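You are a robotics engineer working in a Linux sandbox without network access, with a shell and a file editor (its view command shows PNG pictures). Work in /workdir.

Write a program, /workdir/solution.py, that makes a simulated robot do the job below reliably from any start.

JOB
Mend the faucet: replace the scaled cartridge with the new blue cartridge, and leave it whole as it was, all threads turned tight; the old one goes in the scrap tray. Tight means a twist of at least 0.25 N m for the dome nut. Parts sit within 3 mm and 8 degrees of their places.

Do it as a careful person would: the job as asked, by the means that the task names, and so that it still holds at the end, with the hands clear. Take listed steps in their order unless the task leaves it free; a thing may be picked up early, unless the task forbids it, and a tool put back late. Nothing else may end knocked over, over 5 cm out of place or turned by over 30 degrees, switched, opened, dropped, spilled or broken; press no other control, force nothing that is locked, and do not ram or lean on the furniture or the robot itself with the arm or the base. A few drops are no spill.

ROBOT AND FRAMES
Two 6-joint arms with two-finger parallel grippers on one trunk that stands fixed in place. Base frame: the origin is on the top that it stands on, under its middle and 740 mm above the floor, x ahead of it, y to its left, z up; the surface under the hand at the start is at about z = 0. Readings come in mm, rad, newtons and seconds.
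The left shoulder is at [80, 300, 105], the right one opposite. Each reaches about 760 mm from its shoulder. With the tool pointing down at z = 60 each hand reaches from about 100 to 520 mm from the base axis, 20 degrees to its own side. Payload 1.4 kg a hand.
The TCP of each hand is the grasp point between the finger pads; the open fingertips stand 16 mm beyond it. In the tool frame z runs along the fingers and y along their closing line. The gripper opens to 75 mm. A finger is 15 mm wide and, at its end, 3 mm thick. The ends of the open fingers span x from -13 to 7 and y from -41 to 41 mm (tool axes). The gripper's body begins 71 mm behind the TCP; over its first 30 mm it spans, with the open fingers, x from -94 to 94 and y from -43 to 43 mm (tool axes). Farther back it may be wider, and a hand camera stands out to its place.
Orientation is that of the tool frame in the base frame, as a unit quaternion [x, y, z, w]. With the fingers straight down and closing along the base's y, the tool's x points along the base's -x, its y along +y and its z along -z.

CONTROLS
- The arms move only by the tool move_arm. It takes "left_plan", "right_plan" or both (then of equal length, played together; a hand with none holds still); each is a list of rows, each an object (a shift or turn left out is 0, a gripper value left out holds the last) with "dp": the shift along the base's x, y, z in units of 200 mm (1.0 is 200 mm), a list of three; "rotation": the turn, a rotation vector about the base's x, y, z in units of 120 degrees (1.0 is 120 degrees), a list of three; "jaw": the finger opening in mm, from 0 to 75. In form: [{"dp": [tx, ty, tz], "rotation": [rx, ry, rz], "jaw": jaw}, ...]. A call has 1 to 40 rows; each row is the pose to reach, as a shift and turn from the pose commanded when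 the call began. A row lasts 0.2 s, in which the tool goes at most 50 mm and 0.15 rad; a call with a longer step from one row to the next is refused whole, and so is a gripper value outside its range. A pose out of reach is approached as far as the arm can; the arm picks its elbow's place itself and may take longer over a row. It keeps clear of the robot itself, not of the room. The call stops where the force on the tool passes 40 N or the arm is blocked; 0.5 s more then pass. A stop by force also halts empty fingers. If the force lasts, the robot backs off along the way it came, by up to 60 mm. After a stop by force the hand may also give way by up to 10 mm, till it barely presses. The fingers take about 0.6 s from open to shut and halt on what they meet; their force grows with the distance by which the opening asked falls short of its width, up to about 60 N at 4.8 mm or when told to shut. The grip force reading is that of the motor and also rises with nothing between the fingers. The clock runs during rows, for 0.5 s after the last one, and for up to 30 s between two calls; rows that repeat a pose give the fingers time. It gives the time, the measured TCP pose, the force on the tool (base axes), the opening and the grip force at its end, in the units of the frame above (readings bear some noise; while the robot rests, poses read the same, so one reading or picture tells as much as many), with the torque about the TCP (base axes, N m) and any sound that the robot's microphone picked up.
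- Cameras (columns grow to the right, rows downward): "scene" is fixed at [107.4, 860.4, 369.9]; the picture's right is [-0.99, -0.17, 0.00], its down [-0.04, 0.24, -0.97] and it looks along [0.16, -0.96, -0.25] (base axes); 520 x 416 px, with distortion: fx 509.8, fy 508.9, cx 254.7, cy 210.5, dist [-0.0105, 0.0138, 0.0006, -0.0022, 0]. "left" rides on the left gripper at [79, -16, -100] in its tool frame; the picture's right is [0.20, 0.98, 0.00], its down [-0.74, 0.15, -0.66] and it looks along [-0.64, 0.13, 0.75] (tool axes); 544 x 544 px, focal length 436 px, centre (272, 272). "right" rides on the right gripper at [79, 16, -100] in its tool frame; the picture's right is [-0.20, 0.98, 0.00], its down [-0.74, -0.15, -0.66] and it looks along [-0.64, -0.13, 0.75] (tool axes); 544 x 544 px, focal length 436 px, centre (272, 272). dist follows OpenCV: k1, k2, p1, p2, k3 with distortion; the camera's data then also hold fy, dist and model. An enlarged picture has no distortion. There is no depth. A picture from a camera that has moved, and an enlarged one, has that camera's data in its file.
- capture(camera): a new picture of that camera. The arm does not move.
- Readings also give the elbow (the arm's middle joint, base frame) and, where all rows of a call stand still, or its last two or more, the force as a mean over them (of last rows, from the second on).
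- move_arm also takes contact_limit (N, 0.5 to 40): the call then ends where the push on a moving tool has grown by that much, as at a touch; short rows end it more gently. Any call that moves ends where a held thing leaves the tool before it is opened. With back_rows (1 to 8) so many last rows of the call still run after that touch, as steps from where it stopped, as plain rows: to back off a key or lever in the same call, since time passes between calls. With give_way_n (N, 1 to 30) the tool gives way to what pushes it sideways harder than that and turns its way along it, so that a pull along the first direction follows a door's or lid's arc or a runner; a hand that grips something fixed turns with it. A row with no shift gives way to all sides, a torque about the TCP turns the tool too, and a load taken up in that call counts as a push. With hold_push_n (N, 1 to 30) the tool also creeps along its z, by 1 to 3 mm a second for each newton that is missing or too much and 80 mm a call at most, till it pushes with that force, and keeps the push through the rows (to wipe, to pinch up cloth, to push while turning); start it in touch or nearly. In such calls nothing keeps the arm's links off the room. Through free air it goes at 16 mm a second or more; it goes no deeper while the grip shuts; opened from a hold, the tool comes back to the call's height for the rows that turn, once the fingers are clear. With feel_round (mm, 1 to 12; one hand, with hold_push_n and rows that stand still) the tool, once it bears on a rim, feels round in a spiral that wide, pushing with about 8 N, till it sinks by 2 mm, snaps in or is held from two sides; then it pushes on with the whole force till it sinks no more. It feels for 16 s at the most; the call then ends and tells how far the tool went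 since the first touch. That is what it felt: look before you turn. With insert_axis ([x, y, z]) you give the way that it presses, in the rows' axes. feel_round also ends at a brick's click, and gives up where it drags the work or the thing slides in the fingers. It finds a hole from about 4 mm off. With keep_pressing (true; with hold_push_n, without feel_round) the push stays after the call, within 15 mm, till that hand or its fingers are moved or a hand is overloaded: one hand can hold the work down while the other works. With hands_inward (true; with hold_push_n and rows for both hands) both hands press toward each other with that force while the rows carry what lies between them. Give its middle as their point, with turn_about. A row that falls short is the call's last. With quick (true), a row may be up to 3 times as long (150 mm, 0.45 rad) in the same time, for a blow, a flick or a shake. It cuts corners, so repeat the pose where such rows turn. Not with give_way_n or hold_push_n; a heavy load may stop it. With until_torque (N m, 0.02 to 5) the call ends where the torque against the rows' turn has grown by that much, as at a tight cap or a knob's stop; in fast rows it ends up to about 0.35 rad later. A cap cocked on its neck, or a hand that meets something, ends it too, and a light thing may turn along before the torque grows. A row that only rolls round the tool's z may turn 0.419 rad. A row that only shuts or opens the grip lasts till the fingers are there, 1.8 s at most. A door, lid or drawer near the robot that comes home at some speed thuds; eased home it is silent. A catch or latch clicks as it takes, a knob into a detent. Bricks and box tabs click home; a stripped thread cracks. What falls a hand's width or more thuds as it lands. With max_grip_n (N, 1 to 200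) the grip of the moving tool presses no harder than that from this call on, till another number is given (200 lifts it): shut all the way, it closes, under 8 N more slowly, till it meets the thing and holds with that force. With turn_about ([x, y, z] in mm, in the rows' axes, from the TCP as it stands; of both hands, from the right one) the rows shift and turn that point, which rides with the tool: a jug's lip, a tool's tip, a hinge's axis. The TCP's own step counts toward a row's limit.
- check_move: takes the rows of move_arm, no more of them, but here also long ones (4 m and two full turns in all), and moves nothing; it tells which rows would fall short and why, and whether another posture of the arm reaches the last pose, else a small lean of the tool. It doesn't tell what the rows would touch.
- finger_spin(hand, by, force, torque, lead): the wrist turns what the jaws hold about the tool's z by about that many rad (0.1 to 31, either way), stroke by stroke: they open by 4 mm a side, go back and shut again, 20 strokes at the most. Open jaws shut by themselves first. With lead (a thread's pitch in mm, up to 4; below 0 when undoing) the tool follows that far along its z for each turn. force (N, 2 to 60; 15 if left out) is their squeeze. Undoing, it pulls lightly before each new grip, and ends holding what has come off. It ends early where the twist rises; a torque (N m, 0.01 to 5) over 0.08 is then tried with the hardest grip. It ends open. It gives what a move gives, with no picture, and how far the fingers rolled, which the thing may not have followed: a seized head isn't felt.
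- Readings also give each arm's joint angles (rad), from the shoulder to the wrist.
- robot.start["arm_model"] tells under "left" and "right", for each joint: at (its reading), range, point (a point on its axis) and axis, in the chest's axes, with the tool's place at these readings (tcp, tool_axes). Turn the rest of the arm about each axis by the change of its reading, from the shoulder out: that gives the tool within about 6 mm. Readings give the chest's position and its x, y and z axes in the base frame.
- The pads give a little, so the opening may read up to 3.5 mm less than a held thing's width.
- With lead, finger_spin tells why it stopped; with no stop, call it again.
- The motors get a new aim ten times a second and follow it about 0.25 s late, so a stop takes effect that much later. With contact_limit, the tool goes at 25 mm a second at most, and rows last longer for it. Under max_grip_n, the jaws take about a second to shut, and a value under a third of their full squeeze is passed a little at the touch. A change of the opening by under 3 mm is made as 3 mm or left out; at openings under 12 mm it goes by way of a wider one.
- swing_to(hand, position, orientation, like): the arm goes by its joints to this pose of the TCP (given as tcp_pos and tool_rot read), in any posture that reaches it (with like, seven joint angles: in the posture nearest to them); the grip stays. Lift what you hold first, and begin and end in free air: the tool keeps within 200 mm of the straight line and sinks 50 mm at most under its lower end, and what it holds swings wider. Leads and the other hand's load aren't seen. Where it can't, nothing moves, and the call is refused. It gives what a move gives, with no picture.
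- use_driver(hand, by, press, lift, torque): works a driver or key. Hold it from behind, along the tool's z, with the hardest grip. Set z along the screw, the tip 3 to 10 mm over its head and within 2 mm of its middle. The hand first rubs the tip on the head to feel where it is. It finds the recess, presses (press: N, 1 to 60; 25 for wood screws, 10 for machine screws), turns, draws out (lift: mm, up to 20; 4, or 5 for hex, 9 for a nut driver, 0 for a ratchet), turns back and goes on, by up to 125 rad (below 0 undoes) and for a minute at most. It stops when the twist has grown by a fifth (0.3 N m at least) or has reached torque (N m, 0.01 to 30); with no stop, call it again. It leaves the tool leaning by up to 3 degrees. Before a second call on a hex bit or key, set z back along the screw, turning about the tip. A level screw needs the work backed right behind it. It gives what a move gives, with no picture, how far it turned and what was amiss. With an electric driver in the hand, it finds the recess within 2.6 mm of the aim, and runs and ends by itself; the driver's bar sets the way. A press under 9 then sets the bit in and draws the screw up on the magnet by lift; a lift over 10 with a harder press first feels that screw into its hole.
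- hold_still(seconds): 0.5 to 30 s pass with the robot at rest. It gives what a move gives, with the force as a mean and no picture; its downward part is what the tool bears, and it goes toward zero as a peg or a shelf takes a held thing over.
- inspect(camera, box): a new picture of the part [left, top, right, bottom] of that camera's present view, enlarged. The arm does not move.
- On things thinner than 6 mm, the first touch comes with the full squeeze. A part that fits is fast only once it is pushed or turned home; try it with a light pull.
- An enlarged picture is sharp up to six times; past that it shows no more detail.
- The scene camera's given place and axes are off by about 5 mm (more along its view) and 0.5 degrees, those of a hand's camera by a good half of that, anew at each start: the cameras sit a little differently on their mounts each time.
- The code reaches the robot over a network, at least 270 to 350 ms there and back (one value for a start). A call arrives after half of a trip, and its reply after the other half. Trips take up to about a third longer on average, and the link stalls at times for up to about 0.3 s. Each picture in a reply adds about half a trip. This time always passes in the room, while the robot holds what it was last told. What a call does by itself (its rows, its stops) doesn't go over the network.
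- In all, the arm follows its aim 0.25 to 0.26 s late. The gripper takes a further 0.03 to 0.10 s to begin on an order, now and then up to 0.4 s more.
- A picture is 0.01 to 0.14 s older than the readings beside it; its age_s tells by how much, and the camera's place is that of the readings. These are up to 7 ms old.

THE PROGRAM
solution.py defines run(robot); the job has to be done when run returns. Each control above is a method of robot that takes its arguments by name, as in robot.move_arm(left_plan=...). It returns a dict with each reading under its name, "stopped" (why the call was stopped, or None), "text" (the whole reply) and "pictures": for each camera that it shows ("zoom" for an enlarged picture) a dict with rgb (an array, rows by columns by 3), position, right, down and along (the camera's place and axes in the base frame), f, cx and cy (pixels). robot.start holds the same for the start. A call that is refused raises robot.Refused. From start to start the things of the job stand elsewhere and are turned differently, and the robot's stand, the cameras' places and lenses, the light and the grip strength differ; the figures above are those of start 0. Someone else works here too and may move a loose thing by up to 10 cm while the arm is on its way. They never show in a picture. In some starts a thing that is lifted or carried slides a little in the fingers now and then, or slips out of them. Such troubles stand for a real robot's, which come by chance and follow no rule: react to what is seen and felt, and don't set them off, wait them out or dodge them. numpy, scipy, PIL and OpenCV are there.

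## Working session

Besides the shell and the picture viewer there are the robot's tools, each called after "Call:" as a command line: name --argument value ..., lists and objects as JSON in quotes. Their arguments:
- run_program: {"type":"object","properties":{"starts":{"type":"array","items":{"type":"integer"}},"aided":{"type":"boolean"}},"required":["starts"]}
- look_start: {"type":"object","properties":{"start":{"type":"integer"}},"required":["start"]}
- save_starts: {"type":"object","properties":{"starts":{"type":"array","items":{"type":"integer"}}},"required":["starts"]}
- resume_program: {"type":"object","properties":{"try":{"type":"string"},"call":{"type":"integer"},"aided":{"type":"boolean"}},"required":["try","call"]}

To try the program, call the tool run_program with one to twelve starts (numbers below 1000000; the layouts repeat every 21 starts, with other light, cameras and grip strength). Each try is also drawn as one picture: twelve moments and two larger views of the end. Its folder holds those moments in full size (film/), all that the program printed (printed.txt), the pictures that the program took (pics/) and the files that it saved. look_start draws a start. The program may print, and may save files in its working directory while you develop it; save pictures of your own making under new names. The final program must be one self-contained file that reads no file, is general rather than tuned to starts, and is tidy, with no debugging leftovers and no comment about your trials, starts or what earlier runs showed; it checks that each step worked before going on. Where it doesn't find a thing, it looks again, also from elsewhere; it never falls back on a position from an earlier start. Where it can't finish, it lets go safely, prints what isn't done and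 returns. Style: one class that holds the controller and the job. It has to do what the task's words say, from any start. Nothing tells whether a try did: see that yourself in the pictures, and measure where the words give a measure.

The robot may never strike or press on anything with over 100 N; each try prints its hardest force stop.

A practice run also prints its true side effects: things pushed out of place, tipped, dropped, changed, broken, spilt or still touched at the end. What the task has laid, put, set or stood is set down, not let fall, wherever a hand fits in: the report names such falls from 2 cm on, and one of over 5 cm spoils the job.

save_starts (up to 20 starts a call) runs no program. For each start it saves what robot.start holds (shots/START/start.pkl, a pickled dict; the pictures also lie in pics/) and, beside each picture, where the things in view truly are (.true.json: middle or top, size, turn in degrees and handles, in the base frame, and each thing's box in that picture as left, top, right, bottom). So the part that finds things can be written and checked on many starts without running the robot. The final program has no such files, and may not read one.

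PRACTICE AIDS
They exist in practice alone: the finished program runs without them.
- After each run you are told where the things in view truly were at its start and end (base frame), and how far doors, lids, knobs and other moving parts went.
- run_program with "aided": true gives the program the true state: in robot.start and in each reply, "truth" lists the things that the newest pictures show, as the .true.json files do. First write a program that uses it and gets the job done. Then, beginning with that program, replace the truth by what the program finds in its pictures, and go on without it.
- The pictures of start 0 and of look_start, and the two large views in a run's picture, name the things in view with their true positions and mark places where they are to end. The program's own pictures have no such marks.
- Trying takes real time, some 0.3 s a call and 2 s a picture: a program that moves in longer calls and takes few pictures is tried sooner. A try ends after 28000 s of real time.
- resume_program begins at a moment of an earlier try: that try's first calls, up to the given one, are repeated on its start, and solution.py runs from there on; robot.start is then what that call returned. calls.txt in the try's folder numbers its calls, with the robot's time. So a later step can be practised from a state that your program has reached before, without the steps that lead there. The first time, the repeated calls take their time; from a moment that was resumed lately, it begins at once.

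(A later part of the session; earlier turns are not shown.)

```bash
cd /workdir && cat src/c_core.py
```

```text
# ---------------------------------------------------------------- the robot

JOINTS = [0, 1, 3, 4, 5, 6]
DRAG = np.array([7, 13, 16, 14, 15, 15]) / 1000        # rad that friction keeps a joint behind its aim
GIVE = np.array([12, 12, 12, 30, 50, 50]) / 1e6        # rad that a joint yields to 1 N mm
# Expected size of what a calibration finds: joint offsets, the base's and the camera's pose, backlash.
DOUBT = np.r_[0.03, 0.04, 0.04, 0.08, 0.04, 0.04, 30, 30, 12, 0.012, 0.012, 0.01, [0.7] * 3, [0.004] * 3, [0.002] * 6]
# Balls (x, y, z, radius) that cover one shut finger, and the rest of the hand.
FINGER_BALLS = np.array([[0, 2, 11, 5], [-3, 4, -2, 8], [-20, 3, -5, 5], [-35, 3, -20, 5], [-50, 3, -36, 6],
                         [0, 10, -25, 10], [0, 15, -50, 14], [-40, 10, -55, 20]], float)
HAND_BALLS = np.array([[x, y, -85, 24] for x in (-70, -40, -5) for y in (-55, 0, 55)] + [[-85, y, -82, 20] for y in (-25, 25)]
                      + [[35, 0, -110, 14], [79, 0, -105, 26], [-44, 0, -130, 42], [-44, 0, -175, 45]], float)
GUARD = 14                                             # what the robot itself keeps between hand and pole
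BLOCK = 180                                            # height allowed for what may stand on unseen table
NUT_GRIP = pointing((0, 0, 22)) @ pose((2, 0, 0))
NUT_HOLD = grip_across(NUT_GRIP, 48.5)
STROKE = 92                                            # degrees that the wrist rolls to each side of its middle
TIGHT = 0.75                                           # N m on the nut, the wrist's own friction included
# Where to try a part that misses its seat: along the camera's line of sight, where it judges worst, and across it.
PECKS = sorted(((1.7 * (i + k % 2 / 2), 1.5 * k) for i in range(-3, 4) for k in range(-2, 3)),
               key=lambda p: np.hypot(p[0], 1.6 * p[1]))[:21]
TURNS = sorted(range(-150, 181, 30), key=abs)
CELL = 10
GRID = np.stack(np.meshgrid(np.arange(-200, 800, CELL), np.arange(-700, 700, CELL), [0], indexing='ij'), -1)[:, :, 0]


class Failure(Exception):
    """The job cannot go on."""


class Setback(Failure):
    """A slip or a miss, after which the step can be tried again."""


class FaucetRepair:
    """The arms' controller and the job."""

    def __init__(self, robot):
        self.robot, self.reply = robot, robot.start
        self.arms = [self.make_arm(hand) for hand in ('left', 'right')]
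        self.arm, self.helper = self.arms
        self.faucet, self.anchored, self.heard = None, False, ''
        self.paper = np.zeros(GRID.shape[:2], bool)
        self.clear = np.zeros(GRID.shape[:2], bool)
        self.heap = np.zeros(GRID.shape[:2])
        self.to_block = np.full(GRID.shape[:2], 1000.0)
        self.make_parts()

    # ------------------------------------------------------------ kinematics

    def make_arm(self, hand):
        start = self.robot.start
        model, chest = start['arm_model'][hand], np.array(start['chest position'])
        axes = np.array(model['axis'])[JOINTS]
        zero = np.array(model['at'])[JOINTS]
        return SimpleNamespace(
            hand=hand, side=1 if hand == 'left' else -1, zero=zero, aim=zero.copy(),
            limits=np.array(model['range'])[JOINTS] + (0.04, -0.04),
            points=np.array(model['point'])[JOINTS] + chest, axes=axes / np.linalg.norm(axes, axis=1)[:, None],
            home=pose(model['tcp'] + chest, Rotation.from_matrix(np.array(model['tool_axes']).T).as_matrix()),
            mount=fit_mount(start['pictures'][hand], hand, start[hand + '_grip_width']),
            errors=np.zeros(len(DOUBT)), sights=[], sag=np.zeros(6), way=np.zeros(6), adrift=False, load=None)

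    def read(self, arm, name):
        return np.array(self.reply[f'{arm.hand}_{name}'])

    def joints(self, arm):
        return self.read(arm, 'joint angles')[JOINTS]

    def chain(self, arm, q):
        """The tool's pose as the robot reckons it, its Jacobian, and the joints' places."""
        R, shift, points, axes = np.eye(3), np.zeros(3), np.empty((6, 3)), np.empty((6, 3))
        for i in range(6):
            points[i], axes[i] = R @ arm.points[i] + shift, R @ arm.axes[i]
            R = R @ cv2.Rodrigues(arm.axes[i] * (q[i] - arm.zero[i]))[0]
            shift = points[i] - R @ arm.points[i]
        T = pose(shift, R) @ arm.home
        return T, np.vstack([np.cross(axes, T[:3, 3] - points).T, axes.T]), points

    def stand(self, arm, errors):
        return pose(arm.points[0]) @ twist(errors[6:12]) @ pose(-arm.points[0])

    def true_pose(self, arm, q, way=0, errors=None):
        errors = arm.errors if errors is None else errors
        return self.stand(arm, errors) @ self.chain(arm, q + errors[:6] + errors[18:] * way)[0]

    def tool(self, arm):
        return self.true_pose(arm, self.joints(arm), arm.way)

    def eye(self, arm, errors=None):
        """The camera's pose in the tool's frame."""
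        return twist((arm.errors if errors is None else errors)[12:18]) @ arm.mount

    def foot(self, arm):
        return (arm.points[0] + arm.errors[6:9]) * (1, 1, 0)

    def bearing(self, arm, T):
        return heading(T[:3, 3] - self.foot(arm))

    def solve(self, arm, T, q):
        scale = np.array([1, 1, 1, 200, 200, 200])
        for _ in range(25):
            now, J, _ = self.chain(arm, q)
            miss, J = gap(T, now) * scale, J * scale[:, None]
            if np.abs(miss).max() < 0.02:
                return q
            step = np.linalg.solve(J.T @ J + 4 * np.eye(6), J.T @ miss)
            q = q + step / max(1, 2 * np.abs(step).max())
        return None

    def reach(self, arm, T, margin=0.03):
        """Joint readings at which the tool truly is at T, or None where it cannot get."""
        bearing = self.bearing(arm, T @ pose((-44, 0, -186)))
        roll = wrap(heading(leaned(T, heading(T[:3, 2]), tilt(T) - 180)[:3, 1]) - 90 - bearing)
        if abs(roll) > 135:
            return None
        q = np.array([np.radians(bearing) * arm.axes[0, 2], 0.2, 1.5, 1.2, 1.57, np.radians(roll) * arm.axes[5, 2]])
        q = self.solve(arm, inv(self.stand(arm, arm.errors)) @ T, q)
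        if q is None:
            return None
        q = q - arm.errors[:6]
        return q if min((q - arm.limits[:, 0]).min(), (arm.limits[:, 1] - q).min()) >= margin else None

    def reach_leaning(self, arm, T, most=45, margin=0.03):
        """As reach, with the tool leaned outward as far as the wrist's limit demands."""
        for angle in np.arange(0, most + 1, 3):
            q = self.reach(arm, leaned(T, self.bearing(arm, T), angle), margin)
            if q is not None:
                return q
        return None

    # ------------------------------------------------------------ keeping clear

    def scene(self, *without):
        """Poses and shapes of the things that are known and not in a hand."""
        loads = [arm.load for arm in self.arms]
        things = [(p.pose, p.shape) for p in self.parts
                  if p.pose is not None and not any(p is x for x in (*without, *loads))]
        return things if self.faucet is None else [(self.faucet, BODY)] + things

    def fixtures(self):
        return POLE + [(pose(arm.points[0] * (1, 1, 0)), ARM_FOOT) for arm in self.arms]

    def skeleton(self, arm, q):
        """Points along an arm: its foot and upper arm, then its forearm and wrist; and the tool's pose."""
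        T, _, joints = self.chain(arm, q + arm.errors[:6])
        stand = self.stand(arm, arm.errors)
        _, shoulder, elbow, wrist, hand, _ = apply(stand, joints)
        upper = np.vstack([np.linspace(self.foot(arm), shoulder, 3), np.linspace(shoulder, elbow, 9)])
        return upper, np.vstack([np.linspace(elbow, wrist, 5), hand]), stand @ T

    def clearance(self, arm, q, jaw=None, contact=None):
        """How near the arm and its load come to the robot, the table and what stands on it.

        In planning for contact with a part, neither that part nor the load nor the other arm counts,
        and the fingers may come down to the table.
        """
        upper, fore, T = self.skeleton(arm, q)
        finger = FINGER_BALLS + (0, (self.read(arm, 'grip_width') if jaw is None else jaw) / 2, 0, 0)
        balls = [finger, finger * (1, -1, 1, 1), HAND_BALLS]
        if arm.load is not None and contact is None:
            balls.append(np.c_[apply(arm.load.held, arm.load.balls[:, :3]), arm.load.balls[:, 3]])
        balls = np.vstack(balls)
        radii, X = np.r_[balls[:, 3], [42] * len(fore)], np.vstack([apply(T, balls[:, :3]), fore])
        other = self.arms[arm is self.arms[0]]
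        *links, hand = self.skeleton(other, self.joints(other))
        links = np.vstack([*links, apply(hand, HAND_BALLS[:, :3])])[:None if contact is None else 3]
        body = min((cdist(X, links).min(1) - radii).min(), (cdist(X[:len(balls)], upper).min(1) - balls[:, 3]).min())
        fingers = np.arange(len(X)) < 2 * len(finger)
        room = np.min([distance(S, apply(inv(P), X)) for P, S in self.scene(contact)]
                      + [distance(S, apply(inv(P), X)) - GUARD * ~fingers for P, S in POLE], axis=0)
        cells = (X[:, :2] - GRID[0, 0, :2]).T / CELL
        heap, to_block = (map_coordinates(m, cells, order=1, mode='nearest') for m in (self.heap, self.to_block))
        room = np.minimum(room, np.hypot(to_block, np.maximum(X[:, 2] - BLOCK, 0)))
        height = X[:, 2] + (contact is not None) * np.where(fingers, 7, 2)
        room = np.minimum(room, np.where(heap > 0, 0.6 * (X[:, 2] - heap), height))
        return min((room - radii).min(), 3 * (body - 47))

    def aloft(self, arm, q, height, pull_in=0):
        T = self.true_pose(arm, q)
        inward = spin('z', self.bearing(arm, T))[:3, 0] * pull_in
        return self.reach_leaning(arm, pose(-inward) @ up(max(0, height - T[2, 3])) @ T, margin=0)

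    def route(self, arm, goal):
        """Joint waypoints to the goal that keep clear, as low and direct as may be."""
        start = self.joints(arm)
        wanted, best = min(25, self.clearance(arm, start) - 1, self.clearance(arm, goal) - 1), None
        for height, pull_in in ((0, 0), (130, 0), (190, 0), (225, 0), (260, 0), (260, 80), (310, 0)):
            via = [self.aloft(arm, q, height, pull_in) if height else None for q in (start, goal)]
            stops = [q for q in via if q is not None] + [goal]
            room = min(self.clearance(arm, q) for a, b in zip([start] + stops, stops)
                       for q in np.linspace(a, b, int(np.abs(b - a).max() / 0.07) + 2))
            if best is None or room > best[0] + 1:
                best = room, stops
            if room >= wanted:
                break
        if best[0] < min(wanted, 3) - 3:
            raise Setback('there is no free way for the arm')
        return best[1]

    # ------------------------------------------------------------ moving

    def call(self, control, **arguments):
        try:
            reply = getattr(self.robot, control)(**arguments)
        except self.robot.Refused as refusal:
            raise Setback(f'the robot refused to move: {refusal}') from refusal
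        if 'left_tcp_pos' in reply:
            self.reply = reply
        return reply

    def send(self, arm, aims, jaw=None, **options):
        """Play joint aims as rows short enough for the robot; tells why it stopped, if it did."""
        before, fine, last = self.joints(arm), [], arm.aim
        for aim in np.clip(aims, *arm.limits.T):
            step = self.chain(arm, (last + aim) / 2)[1] @ (aim - last)
            count = int(max(np.linalg.norm(step[:3]) / 36, np.linalg.norm(step[3:]) / 0.125)) + 1
            fine += list(np.linspace(last, aim, count + 1)[1:])
            last = aim
        self.heard = ''
        for i in range(0, len(fine), 40):
            origin = self.chain(arm, arm.aim)[0]
            steps = [gap(self.chain(arm, q)[0], origin) for q in fine[i:i + 40]]
            rows = [dict(dp=list(g[:3] / 200), rotation=list(np.degrees(g[3:]) / 120)) for g in steps]
            if jaw is not None:
                rows[0]['jaw'] = float(jaw)
            reply = self.call('move_arm', **{arm.hand + '_plan': rows}, **options)
            self.heard += ' '.join(line for line in reply['text'].splitlines() if line.startswith('heard'))
            stopped = reply['stopped'] or 'out of reach' in reply['text'] and 'out of reach'
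            arm.aim = self.joints(arm) if stopped else fine[i:i + 40][-1]
            if stopped:
                arm.adrift = True
                break
        stopped = stopped or 'leant on' in reply['text'] and 'it leans on something'
        moved = self.joints(arm) - before
        arm.way = np.where(np.abs(moved) > 0.004, np.sign(moved), arm.way)
        if arm.load is not None and not self.holds(arm, arm.load.grip):
            part, arm.load = arm.load, None
            part.pose, part.lost = self.tool(arm) @ part.held, True
            raise Setback(f'the {part.name} slipped out of the fingers')
        return stopped

    def holds(self, arm, grip):
        return -4 < self.read(arm, 'grip_width') - grip.width < 5 and self.read(arm, 'grasp_force') > 5

    def lead(self, arm, q, way, force):
        """The aim at which joints that come this way rest at q while the tool exerts this force."""
        weight = (0, 0, 0 if arm.load is None else arm.load.weight)
        return q + arm.sag + DRAG * way + GIVE * (np.add(force, weight) @ self.chain(arm, q)[1][:3])

    def steer(self, arm, path, free=True, push=0, shove=(0, 0, 0), **options):
        """Follow a list of joint readings, allowing for friction; in free air, learn how the arm sags.

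        In contact, the tool pushes down with so many N, and shoves sideways with that force.
        """
        steps = np.diff([self.joints(arm), *path], axis=0)
        ways = np.clip(steps * len(path) / 0.01, -1, 1)
        aims = [self.lead(arm, q, way, np.add(shove, (0, 0, -push))) for q, way in zip(path, ways)]
        stopped = self.send(arm, aims + aims[-1:], **options)
        if not stopped:
            arm.way = np.where(np.abs(ways[-1]) == 1, ways[-1], arm.way)
            if free:
                arm.sag += 0.4 * np.clip(path[-1] - self.joints(arm), -0.015, 0.015) * (np.abs(ways[-1]) == 1)
        return stopped

    def follow(self, arm, poses, **options):
        path = [self.reach_leaning(arm, T, 30, -0.01) for T in poses]
        if any(q is None for q in path):
            raise Setback('a pose is out of reach')
        return self.steer(arm, path, **options)

    def line(self, arm, T, step=10, **options):
        start = self.tool(arm)
        g = gap(T, start)
        count = int(max(np.linalg.norm(g[:3]) / step, np.linalg.norm(g[3:]) / 0.1)) + 1
        return self.follow(arm, [between(start, T, (i + 1) / count) for i in range(count)], **options)

    def travel(self, arm, goal, **options):
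        for _ in range(2):
            if arm.adrift:
                with suppress(Setback):
                    self.swing(arm, self.joints(arm))
            stops = self.route(arm, goal)
            path = [q for a, b in zip([self.joints(arm)] + stops, stops)
                    for q in np.linspace(a, b, int(np.abs(b - a).max() / 0.1) + 2)[1:]]
            stopped = self.steer(arm, path, **options)
            if not stopped:
                return
        raise Setback(f'the arm was stopped on its way: {stopped}')

    def move(self, arm, T, **options):
        goal = self.reach_leaning(arm, T)
        if goal is None:
            raise Setback('a pose is out of reach')
        self.travel(arm, goal, **options)

    def come_down(self, arm, T):
        """Reach T from a little higher up, always the same way, so that friction and backlash act alike."""
        goal = self.reach_leaning(arm, T, 30, -0.01)
        if goal is None:
            raise Setback('a pose is out of reach')
        down = np.linalg.solve(self.chain(arm, goal)[1], [0, 0, -1, 0, 0, 0])
        run_up = 4 * down + 0.012 * np.where(down < 0, -1, 1)
        self.steer(arm, [goal - run_up], free=False)
        stopped = self.steer(arm, [goal - run_up * share for share in (0.6, 0.3, 0)])
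        if stopped:
            raise Setback(f'the arm is held up: {stopped}')

    def settle(self, arm, T, tolerance, point=(0, 0, 0)):
        """Come down to T again and again, till friction leaves this point of the tool right over its place."""
        for attempt in range(7):
            miss = apply(T, point) - apply(self.tool(arm), point)
            if np.linalg.norm(miss / (tolerance, tolerance, max(tolerance, 2.5))) < 1 + attempt / 8:
                return
            self.come_down(arm, T)
        if np.linalg.norm(apply(T, point) - apply(self.tool(arm), point)) > tolerance + 6:
            raise Setback('the hand does not get to its place')

    def grip(self, arm, jaw):
        self.send(arm, [arm.aim] * 2, jaw=jaw)

    def swing(self, arm, q):
        """Go to these joint readings in free air; after this the commanded pose is known."""
        T = self.chain(arm, q)[0]
        self.call('swing_to', hand=arm.hand, position=T[:3, 3].tolist(), like=np.insert(q, 2, 0).tolist(),
                  orientation=Rotation.from_matrix(T[:3, :3]).as_quat().tolist())
        arm.aim, arm.adrift = q, False

    def wake(self, arm):
        self.swing(arm, self.reach(arm, pointing(self.foot(arm) + (240, 0, 240), 0, 27)))
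        self.grip(arm, 0)

    def park(self, arm, bearing=65):
        shoulder = pose(self.foot(arm)) @ spin('z', bearing * arm.side)
        self.move(arm, shoulder @ pointing((240, 0, 240), 0, 24))

    # ------------------------------------------------------------ looking and calibrating

    def look(self, arm):
        picture = self.call('capture', camera=arm.hand)['pictures'][arm.hand]
        axes = Rotation.from_matrix(np.array([picture[k] for k in ('right', 'down', 'along')]).T).as_matrix()
        view = make_view(picture)
        view.free = past_fingers(view, arm.mount, self.read(arm, 'grip_width'))
        view.arm, view.way = arm, arm.way.copy()
        view.q = self.solve(arm, pose(picture['position'], axes) @ inv(MOUNT[arm.hand]), self.joints(arm))
        return self.update(view)

    def update(self, view):
        view.camera = self.true_pose(view.arm, view.q, view.way) @ self.eye(view.arm)
        return view

    def viewpoints(self, arm, target, span):
        """Postures that show the target from so far away, the steepest and handiest first."""
        ray = apply(self.eye(arm), np.array([0, -0.3, 1]) * span / 1.044)
        now, options = self.joints(arm), []
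        lowest = 190 if self.faucet is None else 105 if arm.load is None else 150
        for lean in (0, 12, 24, 36):
            for yaw in range(-180, 180, 20):
                T = upright = pointing(target, yaw)
                for _ in range(3):
                    T = leaned(upright, self.bearing(arm, T @ pose((-44, 0, -186))), lean) @ pose(-ray)
                if lowest < T[2, 3] < 165 + 5 * lean and np.linalg.norm((T[:3, 3] - self.foot(arm))[:2]) > 130:
                    q = self.reach(arm, T)
                    if q is not None and self.clearance(arm, q) > 25:
                        steepness = ((T @ self.eye(arm))[2, 3] - target[2]) / span
                        effort = lean / 40 + abs(q[5] - now[5]) / 6 + abs(q[0] - now[0]) / 3
                        options.append((effort - 6 * steepness, len(options), q))
        return [q for *_, q in sorted(options)]

    def look_at(self, arm, target, span, choice=0):
        """A view of the target from about that far, or None; another choice gives it from another side."""
        for factor in (1, 0.8, 0.62, 0.48, 1.25):
            options = self.viewpoints(arm, target, span * factor)
            if options:
                self.travel(arm, options[choice * len(options) // 3])
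                return self.look(arm)
        return None

    def faucet_shape(self):
        """The faucet's body with the parts that sit on it, in the faucet's frame."""
        return BODY + [s._replace(centre=s.centre + (0, 0, p.seat)) for p in self.parts if p.seated for s in p.shape]

    def in_hand(self, view):
        load = view.arm.load
        return [] if load is None else [(view.camera @ inv(self.eye(view.arm)) @ load.held, load.shape)]

    def sight(self, view, doubt=3, guess=None):
        """Measure the camera's pose against the faucet, and calibrate the arm by it."""
        found = fit(view, self.faucet_shape(), self.faucet if guess is None else guess,
                    [doubt] * 3 + [doubt / 150] * 3, self.in_hand(view), REACHES if doubt > 3 else REACHES[2:])
        if found.count < (60 if doubt > 3 else 40) or found.share < 0.42:
            return False
        if self.faucet is None:
            self.faucet = levelled(found.pose)
        spread = np.linalg.inv(found.information + 1e-6 * np.eye(6))
        view.arm.sights.append((view.q, view.way, inv(view.camera) @ found.pose, spread))
        self.calibrate(view.arm, view.q)
        self.update(view)
        return True

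    def calibrate(self, arm, near):
        """Fit the arm's errors to its sights, those from postures like this one counting most.

        In its first posture the tool is about where it is read. Until one arm is calibrated, the faucet's
        own place is fitted too.
        """
        weights, slack = [], np.array([40, 40, 0, 0, 0, 0.15]) * (not self.anchored)
        for q, _, _, spread in arm.sights:
            floor = np.array([0.3] * 3 + [0.002] * 3) * (1 + 7 * min(np.abs(q - near).max(), 1))
            weights.append(np.linalg.cholesky(np.linalg.inv(spread + np.diag(floor ** 2))).T)

        def misses(x):
            errors, faucet = x[6:] * DOUBT, self.faucet @ twist(x[:6] * slack)
            eye = self.eye(arm, errors)
            at_home = (self.true_pose(arm, arm.zero, 0, errors) - arm.home)[:3, 3] / 5
            return np.concatenate([x, at_home] + [W @ untwist(inv(self.true_pose(arm, q, way, errors) @ eye @ T) @ faucet)
                                                  for (q, way, T, _), W in zip(arm.sights, weights)])
        x = least_squares(misses, np.r_[np.zeros(6), arm.errors / DOUBT], max_nfev=5).x
        arm.errors, self.faucet = x[6:] * DOUBT, self.faucet @ twist(x[:6] * slack)
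        for part in self.parts:
            if part.seated:
                part.pose = self.faucet @ up(part.seat)

    def sight_afresh(self, view):
        """As sight, for an arm that is not yet calibrated: the faucet is searched for in the picture."""
        guesses = [T @ up(-self.lever.seat) for T in guess_by_dots(view, self.lever.seat) if self.lever.seated]
        if self.faucet is not None:
            guesses += [pose((x, y, 0)) @ self.faucet for x in range(-36, 37, 12) for y in range(-36, 37, 12)]
        shape = self.faucet_shape()
        guesses.sort(key=lambda T: -compare(view, shape, T).gain)
        return any(self.sight(view, 15, T) for T in guesses[:3])

    def enlist(self, arm):
        """Clear the other arm away, and calibrate this one if that has not been done."""
        for other in self.arms:
            if other is not arm and other.side * self.bearing(other, self.tool(other)) < 50:
                self.park(other)
        for attempt, roll in enumerate((1.7, -1.7, -0.7, 0.8) * 2):
            if len(arm.sights) >= 5:
                return
            options = self.viewpoints(arm, apply(self.faucet, (-20, 0, 110)), 270 if attempt % 4 < 2 else 235)
            if options:
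                self.travel(arm, min(options, key=lambda q: abs(q[5] - roll)))
                view = self.look(arm)
                if len(arm.sights) < 2 or not self.sight(view, 8):
                    self.sight_afresh(view)
        if len(arm.sights) < 4:
            raise Failure(f'the {arm.hand} camera does not make out the faucet')
```

```bash
cd /workdir && sed -n 1,400p src/d_job.py
```

```text
    # ------------------------------------------------------------ finding the things

    def make_parts(self):
        def part(name, shape, tones, areas, rests, grips=(), balls=(), weight=0, seat=None):
            return SimpleNamespace(name=name, shape=shape, tones=tones, areas=areas, rests=rests, grips=grips,
                                   balls=np.array(balls, float), weight=weight, seat=seat, seated=False, lost=False,
                                   pose=None, held=None, grip=None, failed=[])

        def movable(name, shape, tones, areas, core, turns, widths, fitting, balls, weight, seat):
            rests = resting(shape, core, turns)
            grips = [list(spare_grips(shape, core, widths, rest, rests[nearer_upright(i)])) for i, rest in enumerate(rests)]
            return part(name, shape, tones, areas, rests, [fitting + grips[0]] + grips[1:], balls, weight, seat)
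        chrome = (-1.0, -0.25)
        hub = [pointing((-14, 0, 24), yaw, pitch) for yaw in (0, 180) for pitch in (20, 28, 5)]
        hub += [pointing((0, 0, 24), yaw, 5) @ spin('x', lean) for yaw in (0, 180) for lean in (12, -12)]
        blade = [(x, y, 12, 13) for x in (-12, 12) for y in (-12, 12)]
        blade += [(x, y, 22, 8) for x in (-35, -58, -82) for y in (-9, 9)]
        self.lever = movable('lever', LEVER, chrome, (500, 5500), (-4, 0, 13), [spin('x', a) for a in (180, 90, -90)],
                             (0, 44, 25.5), [grip_across(T, 44) for T in hub], blade, 2.0, 125)
        rim = [NUT_HOLD._replace(pose=spin('z', yaw) @ NUT_GRIP) for yaw in TURNS]
        self.nut = movable('dome nut', NUT, chrome, (250, 2500), (0, 0, 13), [spin('x', 180)],
                           (48.5, 48.5, 25.5), rim, [(x, y, 13, 14) for x in (-9, 9) for y in (-9, 9)], 1.2, 95)
        stem = [grip_across(spin('z', yaw) @ pointing((-3, 0, 66.5), 0, pitch), 8.5)
                for pitch in (18, 26, 34, 4) for yaw in (0, -90, 90, 180)]
        self.old, self.new = (movable(name, shape, tones, (500, 3000), (0, 0, 25), [],
                                      (34.5, 34.5, 0), stem, [(0, 0, 17, 20), (0, 0, 30, 19), (0, 0, 55, 10)], 0.8, 78)
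                              for name, shape, tones in (('old cartridge', cartridge_shape(SCALE, SCALE), (-1.7, -0.7)),
                                                         ('new cartridge', cartridge_shape(WHITE, BLUE), (0.35, 9))))
        self.tray = part('scrap tray', TRAY, (-9, -1.5), (2500, 25000), [pose()])
        self.lever.seated = self.nut.seated = self.old.seated = True
        self.nut.undone = 0
        self.parts = [self.lever, self.nut, self.old, self.new, self.tray]

    def rest_of(self, part, P):
        """Which of its ways to rest a part at P is nearest to."""
        return int(np.argmax([rest[2, :3] @ P[2, :3] for rest in part.rests]))

    def on_faucet(self, P):
        return P[2, 3] > 60 and np.linalg.norm((P - self.faucet)[:2, 3]) < 40

    def surroundings(self, part, view):
        """The known things that a view may show beside this one; what else it shows becomes its backdrop."""
        others = self.fixtures() + self.scene(part) + self.in_hand(view)
        find_backdrop(view, others)
        return others

    def guesses(self, part, view, others):
        """Poses worth trying; only a part that was lost sight of may lie other than upright."""
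        turns = [spin('z', yaw) for yaw in range(0, 180 if part is self.tray else 360, 15)]
        poses = [turn @ rest for rest in part.rests[:None if part.lost else 1]
                 for turn in turns[:1 if part is self.nut and abs(rest[2, 2]) > 0.5 else None]]
        guesses = list(guess_by_patch(view, part, poses, others))
        if part is self.lever:
            guesses += guess_by_dots(view, 0)
        if part.lost:
            if part is self.nut:
                turns = [turn @ up(25) @ spin('y', lean) @ up(-25) for lean in (5, 20, 36) for turn in turns[::2]]
            guesses += [self.faucet @ up(part.seat + rise) @ turn for rise in (3, 11, 19, 29) for turn in turns]
        return guesses

    def refine(self, part, view, T, others):
        """Fit a part that rests near the pose T, and judge the result."""
        spread = [12, 12, 4, 0.06, 0.06, 0.3] if part.lost else [12, 12, 2, 0.01, 0.01, 0.3]
        rest = part.rests[self.rest_of(part, T)]
        found = fit(view, part.shape, T, spread, others, about=inv(rest))
        found.match = compare(view, part.shape, found.pose, others)
        foot = found.pose @ inv(rest)
        if part.lost and foot[2, 3] < 4 and tilt(foot) < 7:
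            core, ray = (foot @ up(15))[:3, 3], (foot @ up(15) - view.camera)[:3, 3]
            found.pose = levelled(pose(core + ray * (15 - core[2]) / ray[2], foot[:3, :3])) @ rest
        found.sound = found.count > 40 and found.share > 0.55 and found.match.mismatch < 0.2 and found.match.gain > 0
        return found

    def spot(self, part, view):
        """Find a thing in a view; tells whether it is there."""
        others = self.surroundings(part, view)
        guesses = [(compare(view, part.shape, T, others).gain, T) for T in self.guesses(part, view, others)]
        guesses = [T for gain, T in sorted(guesses, key=lambda g: -g[0])[:5] if gain > 0]
        fits = [self.refine(part, view, T, others) for T in guesses + ([] if part.pose is None else [part.pose])]
        best = max((f for f in fits if f.sound), key=lambda f: f.match.gain * f.share, default=None)
        if best is not None and part is self.new and self.rest_of(part, best.pose) == 0:
            T = turned_to_key(view, best.pose)
            best = None if T is None else self.refine(part, view, T, others)
        if best is None or not best.sound or best.match.in_view < 0.5:
            return False
        if part.pose is not None and np.linalg.norm((best.pose - part.pose)[:3, 3]) > 15:
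            part.failed = []
        part.pose = T = best.pose
        if part is self.nut and abs(T[2, 2]) > 0.5:
            toward = heading(T[:3, 2]) if abs(T[2, 2]) < 0.98 else self.bearing(self.arm, T)
            part.pose = T @ spin('z', heading(spin('z', toward)[:3, 0] @ T[:3, :3]))
        return True

    def ground(self, view, z=0):
        """Pixels of the map's cells at this level, and which of them no known thing hides."""
        X = apply(inv(view.camera), GRID + (0, 0, z))
        u = project(view, X)
        shown = lookup(view, view.tone, u)[1] & (X[..., 2] > 0) & (np.linalg.norm(X, axis=2) < 700)
        shown[shown] = depict(view, self.scene() + self.in_hand(view) + POLE, u[shown])[0] > X[shown][:, 2]
        return u, shown

    def chart(self, view):
        """Note where this view shows bare table, and where the leaflet, which leans back like a heap.

        Away from the arms and the faucet, any large area that has not been seen bare counts as a block.
        """
        u, shown = self.ground(view)
        tone, light = lookup(view, view.tone, u)[0], lookup(view, view.rgb[..., 0], u)[0]
        bare = shown & (np.abs(tone) < 0.17)
        if bare.any():
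            self.clear |= bare
            self.paper |= shown & (tone < -0.25) & (light > 1.6 * np.median(light[bare]))
        sheet = cv2.morphologyEx((self.paper & ~self.clear).astype(np.uint8), cv2.MORPH_CLOSE, np.ones((5, 5)))
        sheet = cv2.morphologyEx(sheet, cv2.MORPH_OPEN, np.ones((9, 9)))
        self.heap = np.minimum(1.4 * CELL * cv2.distanceTransform(sheet, cv2.DIST_L2, 5), 270)
        centres = [self.faucet[:3, 3]] + [self.foot(arm) for arm in self.arms]
        near = np.linalg.norm(GRID[:, :, None] - centres, axis=3).min(2) < 320
        block = cv2.morphologyEx((~(self.clear | near | (sheet > 0))).astype(np.uint8), cv2.MORPH_OPEN, np.ones((15, 15)))
        self.to_block = CELL * np.minimum(cv2.distanceTransform(1 - block, cv2.DIST_L2, 5) - 1, 100)
        return shown, bare

    def sweep(self, arm, centre, radius, cells=True):
        """Views that cover these cells of the table round a centre, nearest first, each taken when it is asked for."""
        away = np.linalg.norm(GRID[..., :2] - centre[:2], axis=2)
        in_reach = np.linalg.norm(GRID - self.foot(arm), axis=2) < 620
        todo = cells & (away < radius) & (GRID[..., 0] > -60) & in_reach
        for T, solids in self.fixtures() + [(self.faucet, BODY)]:
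            todo &= distance(solids, apply(inv(T), GRID.reshape(-1, 3))).reshape(todo.shape) > 15
        for _ in range(10):
            todo &= self.heap == 0
            worth = cv2.erode(todo.astype(np.uint8), np.ones((3, 3))) > 0
            if not worth.any():
                break
            density = cv2.blur(worth.astype(np.float32), (19, 19))
            target = GRID[np.unravel_index(np.argmax(worth * (density - away / 400 + 2)), todo.shape)]
            todo &= np.linalg.norm(GRID - target, axis=2) > 50
            view = self.look_at(arm, target, 380)
            if view is not None:
                self.chart(view)
                shown = self.ground(view)[1] & self.ground(view, 60)[1]
                todo &= cv2.erode(shown.astype(np.uint8), np.ones((5, 5))) == 0
                yield view

    def search(self, part):
        """Views of where a thing was last seen, then of the table round about, with one arm and the other."""
        last = part.pose[:3, 3] * (1, 1, 0) + (0, 0, 90 if self.on_faucet(part.pose) else 25)
        far = np.linalg.norm(last - self.foot(self.arm)) > 520
        loaded = [arm for arm in self.arms if arm.load is not None]
        for radius, spans in ((200, (270, 330)), (420, ())):
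            for arm in loaded or ((self.helper, self.arm) if far else (self.arm, self.helper)):
                self.enlist(arm)
                for choice, span in enumerate(spans):
                    yield from filter(None, [self.look_at(arm, last, span, choice)])
                    part.lost = part is not self.tray
                yield from self.sweep(arm, last, radius)

    def locate(self, part):
        """Find a loose thing; unless it is where it was, a second look from close by has to bear that out."""
        before = part.pose
        for view in self.search(part):
            if self.spot(part, view):
                close = None
                if part.lost or np.linalg.norm((part.pose - before)[:3, 3]) > 30:
                    list(self.sweep(view.arm, part.pose[:3, 3], 200, self.to_block < 0))
                    close = self.look_at(view.arm, apply(part.pose, corners(part.shape).mean(0)), 240, 1)
                if close is None or self.spot(part, close):
                    return
        raise Failure(f'the {part.name} is not to be found')

    def survey(self):
        """Find the faucet, calibrate the nearer arm on it, and find the other things and the free table."""
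        for arm in self.arms:
            self.wake(arm)
        for arm, x, y in [(arm, x, y) for x, y in ((270, 60), (270, 200), (160, 0), (400, 0)) for arm in self.arms]:
            view = self.look_at(arm, (x, y * arm.side, 100), 300)
            if view is not None and self.sight_afresh(view):
                break
        else:
            raise Failure('the faucet is not to be seen')
        if self.faucet[1, 3] < -20:
            self.arm, self.helper = self.helper, self.arm
        self.enlist(self.arm)
        self.anchored = True
        self.helper.sights.clear()

        def all_found(view):
            return all([part.pose is not None or self.spot(part, view) for part in (self.new, self.tray)])
        for view in self.sweep(self.arm, self.faucet[:3, 3], 230):
            all_found(view)
        for radius in (400, 600):
            for arm in (self.arm, self.helper):
                if self.new.pose is None or self.tray.pose is None:
                    self.enlist(arm)
                    any(map(all_found, self.sweep(arm, self.faucet[:3, 3], radius)))
        for part in (self.new, self.tray):
            if part.pose is None:
                raise Failure(f'the {part.name} is not to be found')
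            arm = min((a for a in self.arms if a.sights), key=lambda a: np.linalg.norm(part.pose[:3, 3] - self.foot(a)))
            list(self.sweep(arm, part.pose[:3, 3], 170, self.to_block < 0))

    # ------------------------------------------------------------ handling

    def workable(self, arm, part, P, grip, rise=20):
        """Whether the arm can hold the part at P with this grip, and raise it straight by so much."""
        q = self.reach(arm, P @ grip.pose, 0.06)
        return (q is not None and self.reach(arm, up(rise) @ P @ grip.pose, 0.04) is not None
                and self.reach_leaning(arm, P @ grip.pose @ up(-70)) is not None
                and self.clearance(arm, q, grip.opening, contact=part) > 6)

    def holds_at(self, part, P, arms, use=None):
        """The arms and grips with which the part can be taken from P, the best first."""
        return ((arm, grip) for arm in arms for grip in part.grips[self.rest_of(part, P)]
                if use in (None, grip.use) and not any(grip is failed for failed in part.failed)
                and self.workable(arm, part, P, grip, 42 if self.on_faucet(P) else 20))

    def fitting_hold(self, part, P, arms, serves):
        """An arm and a grip that take the upright part from P and serve at its goal too, or None."""
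        return next((hold for hold in self.holds_at(part, P, arms, 'fit') if serves(*hold)), None)

    def room_for(self, arm, part, grip, rest=0, suits=lambda P: True, taker=None):
        """A pose to set the part down at, on bare table near the faucet and away from other things, or None."""
        taker = taker or arm
        room = CELL * cv2.distanceTransform((self.clear & (self.heap == 0)).astype(np.uint8), cv2.DIST_L2, 5)
        for T, solids in self.scene(part) + self.fixtures():
            room = np.minimum(room, distance(solids, apply(inv(T), GRID.reshape(-1, 3) + (0, 0, 5))).reshape(room.shape))
        strain = sum((np.linalg.norm(GRID - self.foot(a), axis=2) - 280) ** 2 for a in (arm, taker))
        score = np.minimum(room, 150) - 0.2 * np.linalg.norm(GRID - self.faucet[:3, 3], axis=2) - strain / 700
        balls = apply(part.rests[rest], part.balls[:, :3])
        middle = pose(-balls.mean(0) * (1, 1, 0))
        extent = 25 + np.linalg.norm(apply(middle, balls)[:, :2], axis=1).max()
        score[room < extent] = -np.inf
        for _ in range(25):
            cell = np.unravel_index(score.argmax(), score.shape)
            if score[cell] == -np.inf:
                break
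            away = np.linalg.norm(GRID - GRID[cell], axis=2)
            score[away < 35] = -np.inf
            handy = pose(GRID[cell]) @ spin('z', self.bearing(taker, pose(GRID[cell])))
            places = [handy @ spin('z', yaw) @ middle @ part.rests[rest] for yaw in TURNS]
            P = next((P for P in places if self.workable(arm, part, P, grip, 25) and suits(P)), None)
            if P is not None and (arm.load is not None or self.is_bare(arm, GRID[cell], away < extent, part)):
                if self.workable(arm, part, P, grip, 25):
                    return P
        return None

    def is_bare(self, arm, point, cells, part):
        """Look whether these cells of the map are bare table, but for the part itself."""
        self.enlist(arm)
        view = self.look_at(arm, point, 300)
        if view is None:
            return False
        cells = cells & (distance(part.shape, apply(inv(part.pose), GRID.reshape(-1, 3))).reshape(cells.shape) > 25)
        shown, bare = (x[cells] for x in self.chart(view))
        return shown.sum() >= 0.7 * len(shown) and bare.sum() >= 0.95 * shown.sum()

    def place_for(self, arm, part, grip):
        place = self.room_for(arm, part, grip)
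        if place is None:
            raise Failure(f'there is no room to set the {part.name} down')
        return place

    def gauge(self, view):
        """Measure how the part lies in the fingers, in whose plane it may have slid or turned; tells if it could."""
        part, tool, others = view.arm.load, view.camera @ inv(self.eye(view.arm)), self.scene()
        if part is self.nut:
            return True

        def attempt(held):
            return fit(view, part.shape, tool @ held, [2.5, 1, 2.5, 0.006, 0.025, 0.012], others, REACHES[1:], inv(held))
        found = attempt(part.held)
        if found.share < 0.7:
            slides = [pose((x, 0, z)) @ spin('y', angle) @ part.held
                      for x in (-5, 0, 5) for z in (-3, 3, 9) for angle in range(-36, 37, 9)]
            slides.sort(key=lambda held: -compare(view, part.shape, tool @ held, others).gain)
            found = max([found, *map(attempt, slides[:5])], key=lambda f: f.count * f.share * (1.3 if f is found else 1))
        if found.count < 30 or found.share < 0.4:
            return False
        part.held = inv(tool) @ found.pose
        return True

    def seize(self, arm, part, grip):
        """Shut the fingers, which centres the part between them, and note how it is held."""
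        self.grip(arm, 0)
        if not self.holds(arm, grip):
            raise Setback(f'the fingers did not get hold of the {part.name}')
        slid = untwist(inv(self.tool(arm)) @ part.pose @ grip.pose) * (1, 0, 1, 0, 1, 0)
        arm.load, part.grip, part.held = part, grip, twist(slid) @ inv(grip.pose)
        part.seated, part.lost, part.failed = False, False, []

    def carried(self, arm):
        return self.tool(arm) @ arm.load.held

    def carry(self, arm, P, **options):
        """Move the held part along a straight line to the pose P."""
        return self.line(arm, P @ inv(arm.load.held), **options)

    def release(self, arm):
        part, arm.load = arm.load, None
        part.pose = self.faucet @ up(part.seat) if part.seated else self.tool(arm) @ part.held
        self.steer(arm, [self.joints(arm)], free=False)
        self.grip(arm, part.grip.opening)

    def withdraw(self, arm, height=70, **options):
        self.line(arm, up(height) @ self.tool(arm), step=15, **options)

    def still_there(self, part, arm):
        """Look again at a thing that the hand is close to; tells whether it is about where it was."""
        view, before = self.look(arm), part.pose
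        found = self.refine(part, view, before, self.surroundings(part, view))
        if found.sound:
            part.pose = found.pose
        fair = found.sound or found.match.mismatch < 0.1 and found.match.gain > 0
        return fair and np.linalg.norm((found.pose - before)[:3, 3]) < 18

    def pick_up(self, arm, part, grip):
        """Take a loose part, watching on the way down that it is still where it was."""
        self.enlist(arm)
        part.failed.append(grip)
        self.move(arm, part.pose @ grip.pose @ up(-85), jaw=grip.opening)
        for height in (40, 0):
            if not self.still_there(part, arm):
                raise Setback(f'the {part.name} is not where it was')
            self.line(arm, part.pose @ grip.pose @ up(-height), step=8)
        self.settle(arm, part.pose @ grip.pose, 1.8)
        self.seize(arm, part, grip)
        self.gauge(self.look(arm))
        self.withdraw(arm, 70)

    def relay(self, part, handy, taker):
        """Set a loose part down anew: a quarter turn nearer to upright, or else where the next step can be made."""
        def suits(P):
            return any(self.holds_at(part, P, [taker], 'turn')) if self.rest_of(part, P) else handy(P)
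        rest, arms = self.rest_of(part, part.pose), (self.arm, self.helper)
        for goal, arm in product(dict.fromkeys([nearer_upright(rest), rest]), arms):
            for _, grip in islice(self.holds_at(part, part.pose, [arm], None if goal == rest else 'turn'), 5):
                place = self.room_for(arm, part, grip, goal, suits, taker)
                if place is not None and self.workable(arm, part, part.pose, grip):
                    self.pick_up(arm, part, grip)
                    return self.set_down(arm, place)
        raise Failure(f'the {part.name} lies where no hand can take it')

    def fetch(self, part, serves, arms):
        """Pick a part up with a grip that serves at its goal, first turning or shifting it if need be."""
        for _ in range(7):
            self.locate(part)
            hold = self.fitting_hold(part, part.pose, arms, serves)
            if hold is not None:
                self.pick_up(hold[0], part, hold[1])
                return hold[0]
            self.relay(part, lambda P: self.fitting_hold(part, P, arms, serves), arms[0])
        raise Failure(f'the {part.name} cannot be brought into a handy position')

    def set_down(self, arm, P):
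        """Stand the held part at P: lower it till the table takes it, and let go."""
        part = arm.load
        self.move(arm, up(60) @ P @ inv(part.held))
        self.gauge(self.look(arm))
        self.carry(arm, up(14) @ P, step=12)
        self.settle(arm, up(14) @ P @ inv(part.held), 5)
        lag = self.carried(arm)[2, 3] - P[2, 3] - 14
        for depth in (-5, -10, -15, -20):
            self.carry(arm, up(depth) @ P, step=4, free=False)
            if self.carried(arm)[2, 3] - P[2, 3] - depth > np.clip(lag, -1, 2) + 3:
                break
        if self.carried(arm)[2, 3] > P[2, 3] + 15:
            self.clear &= np.linalg.norm(GRID - P[:3, 3], axis=2) > 40
            raise Setback(f'the {part.name} does not get down to its place')
        self.release(arm)
        index = self.rest_of(part, P)
        part.pose, part.lost = levelled(part.pose @ inv(part.rests[index])) @ part.rests[index], index > 0
        self.line(arm, self.tool(arm) @ up(-40))
        self.withdraw(arm, 50)

    def take_from_seat(self, arm, part, grip, height):
        """Pull the lever or the cartridge straight up and off the faucet."""
        self.enlist(arm)
        self.move(arm, part.pose @ grip.pose @ up(-55), jaw=grip.opening)
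        self.sight(self.look(arm))
        self.line(arm, part.pose @ grip.pose, step=8)
        self.sight(self.look(arm))
        self.settle(arm, part.pose @ grip.pose, 1.5)
        self.seize(arm, part, grip)
        for pull in (0, 10, 20):
            self.carry(arm, up(height) @ part.pose, step=4, free=False, push=-pull)
            if self.carried(arm)[2, 3] > part.seat + height - 12:
                return self.withdraw(arm, 22)
        part.seated = True
        self.release(arm)
        raise Setback(f'the {part.name} does not come off')

    def hover(self, arm, P):
        """Bring the held part to P over the faucet, and measure both afresh there."""
        self.carry(arm, P, step=6)
        self.come_down(arm, P @ inv(arm.load.held))
        view = self.look(arm)
        if not self.gauge(view) or np.linalg.norm(untwist(arm.load.held @ arm.load.grip.pose)[3:]) > 0.2:
            raise Setback(f'the {arm.load.name} has shifted in the fingers')
        self.sight(view)

    def enter(self, arm, seat, mouth, depth):
```

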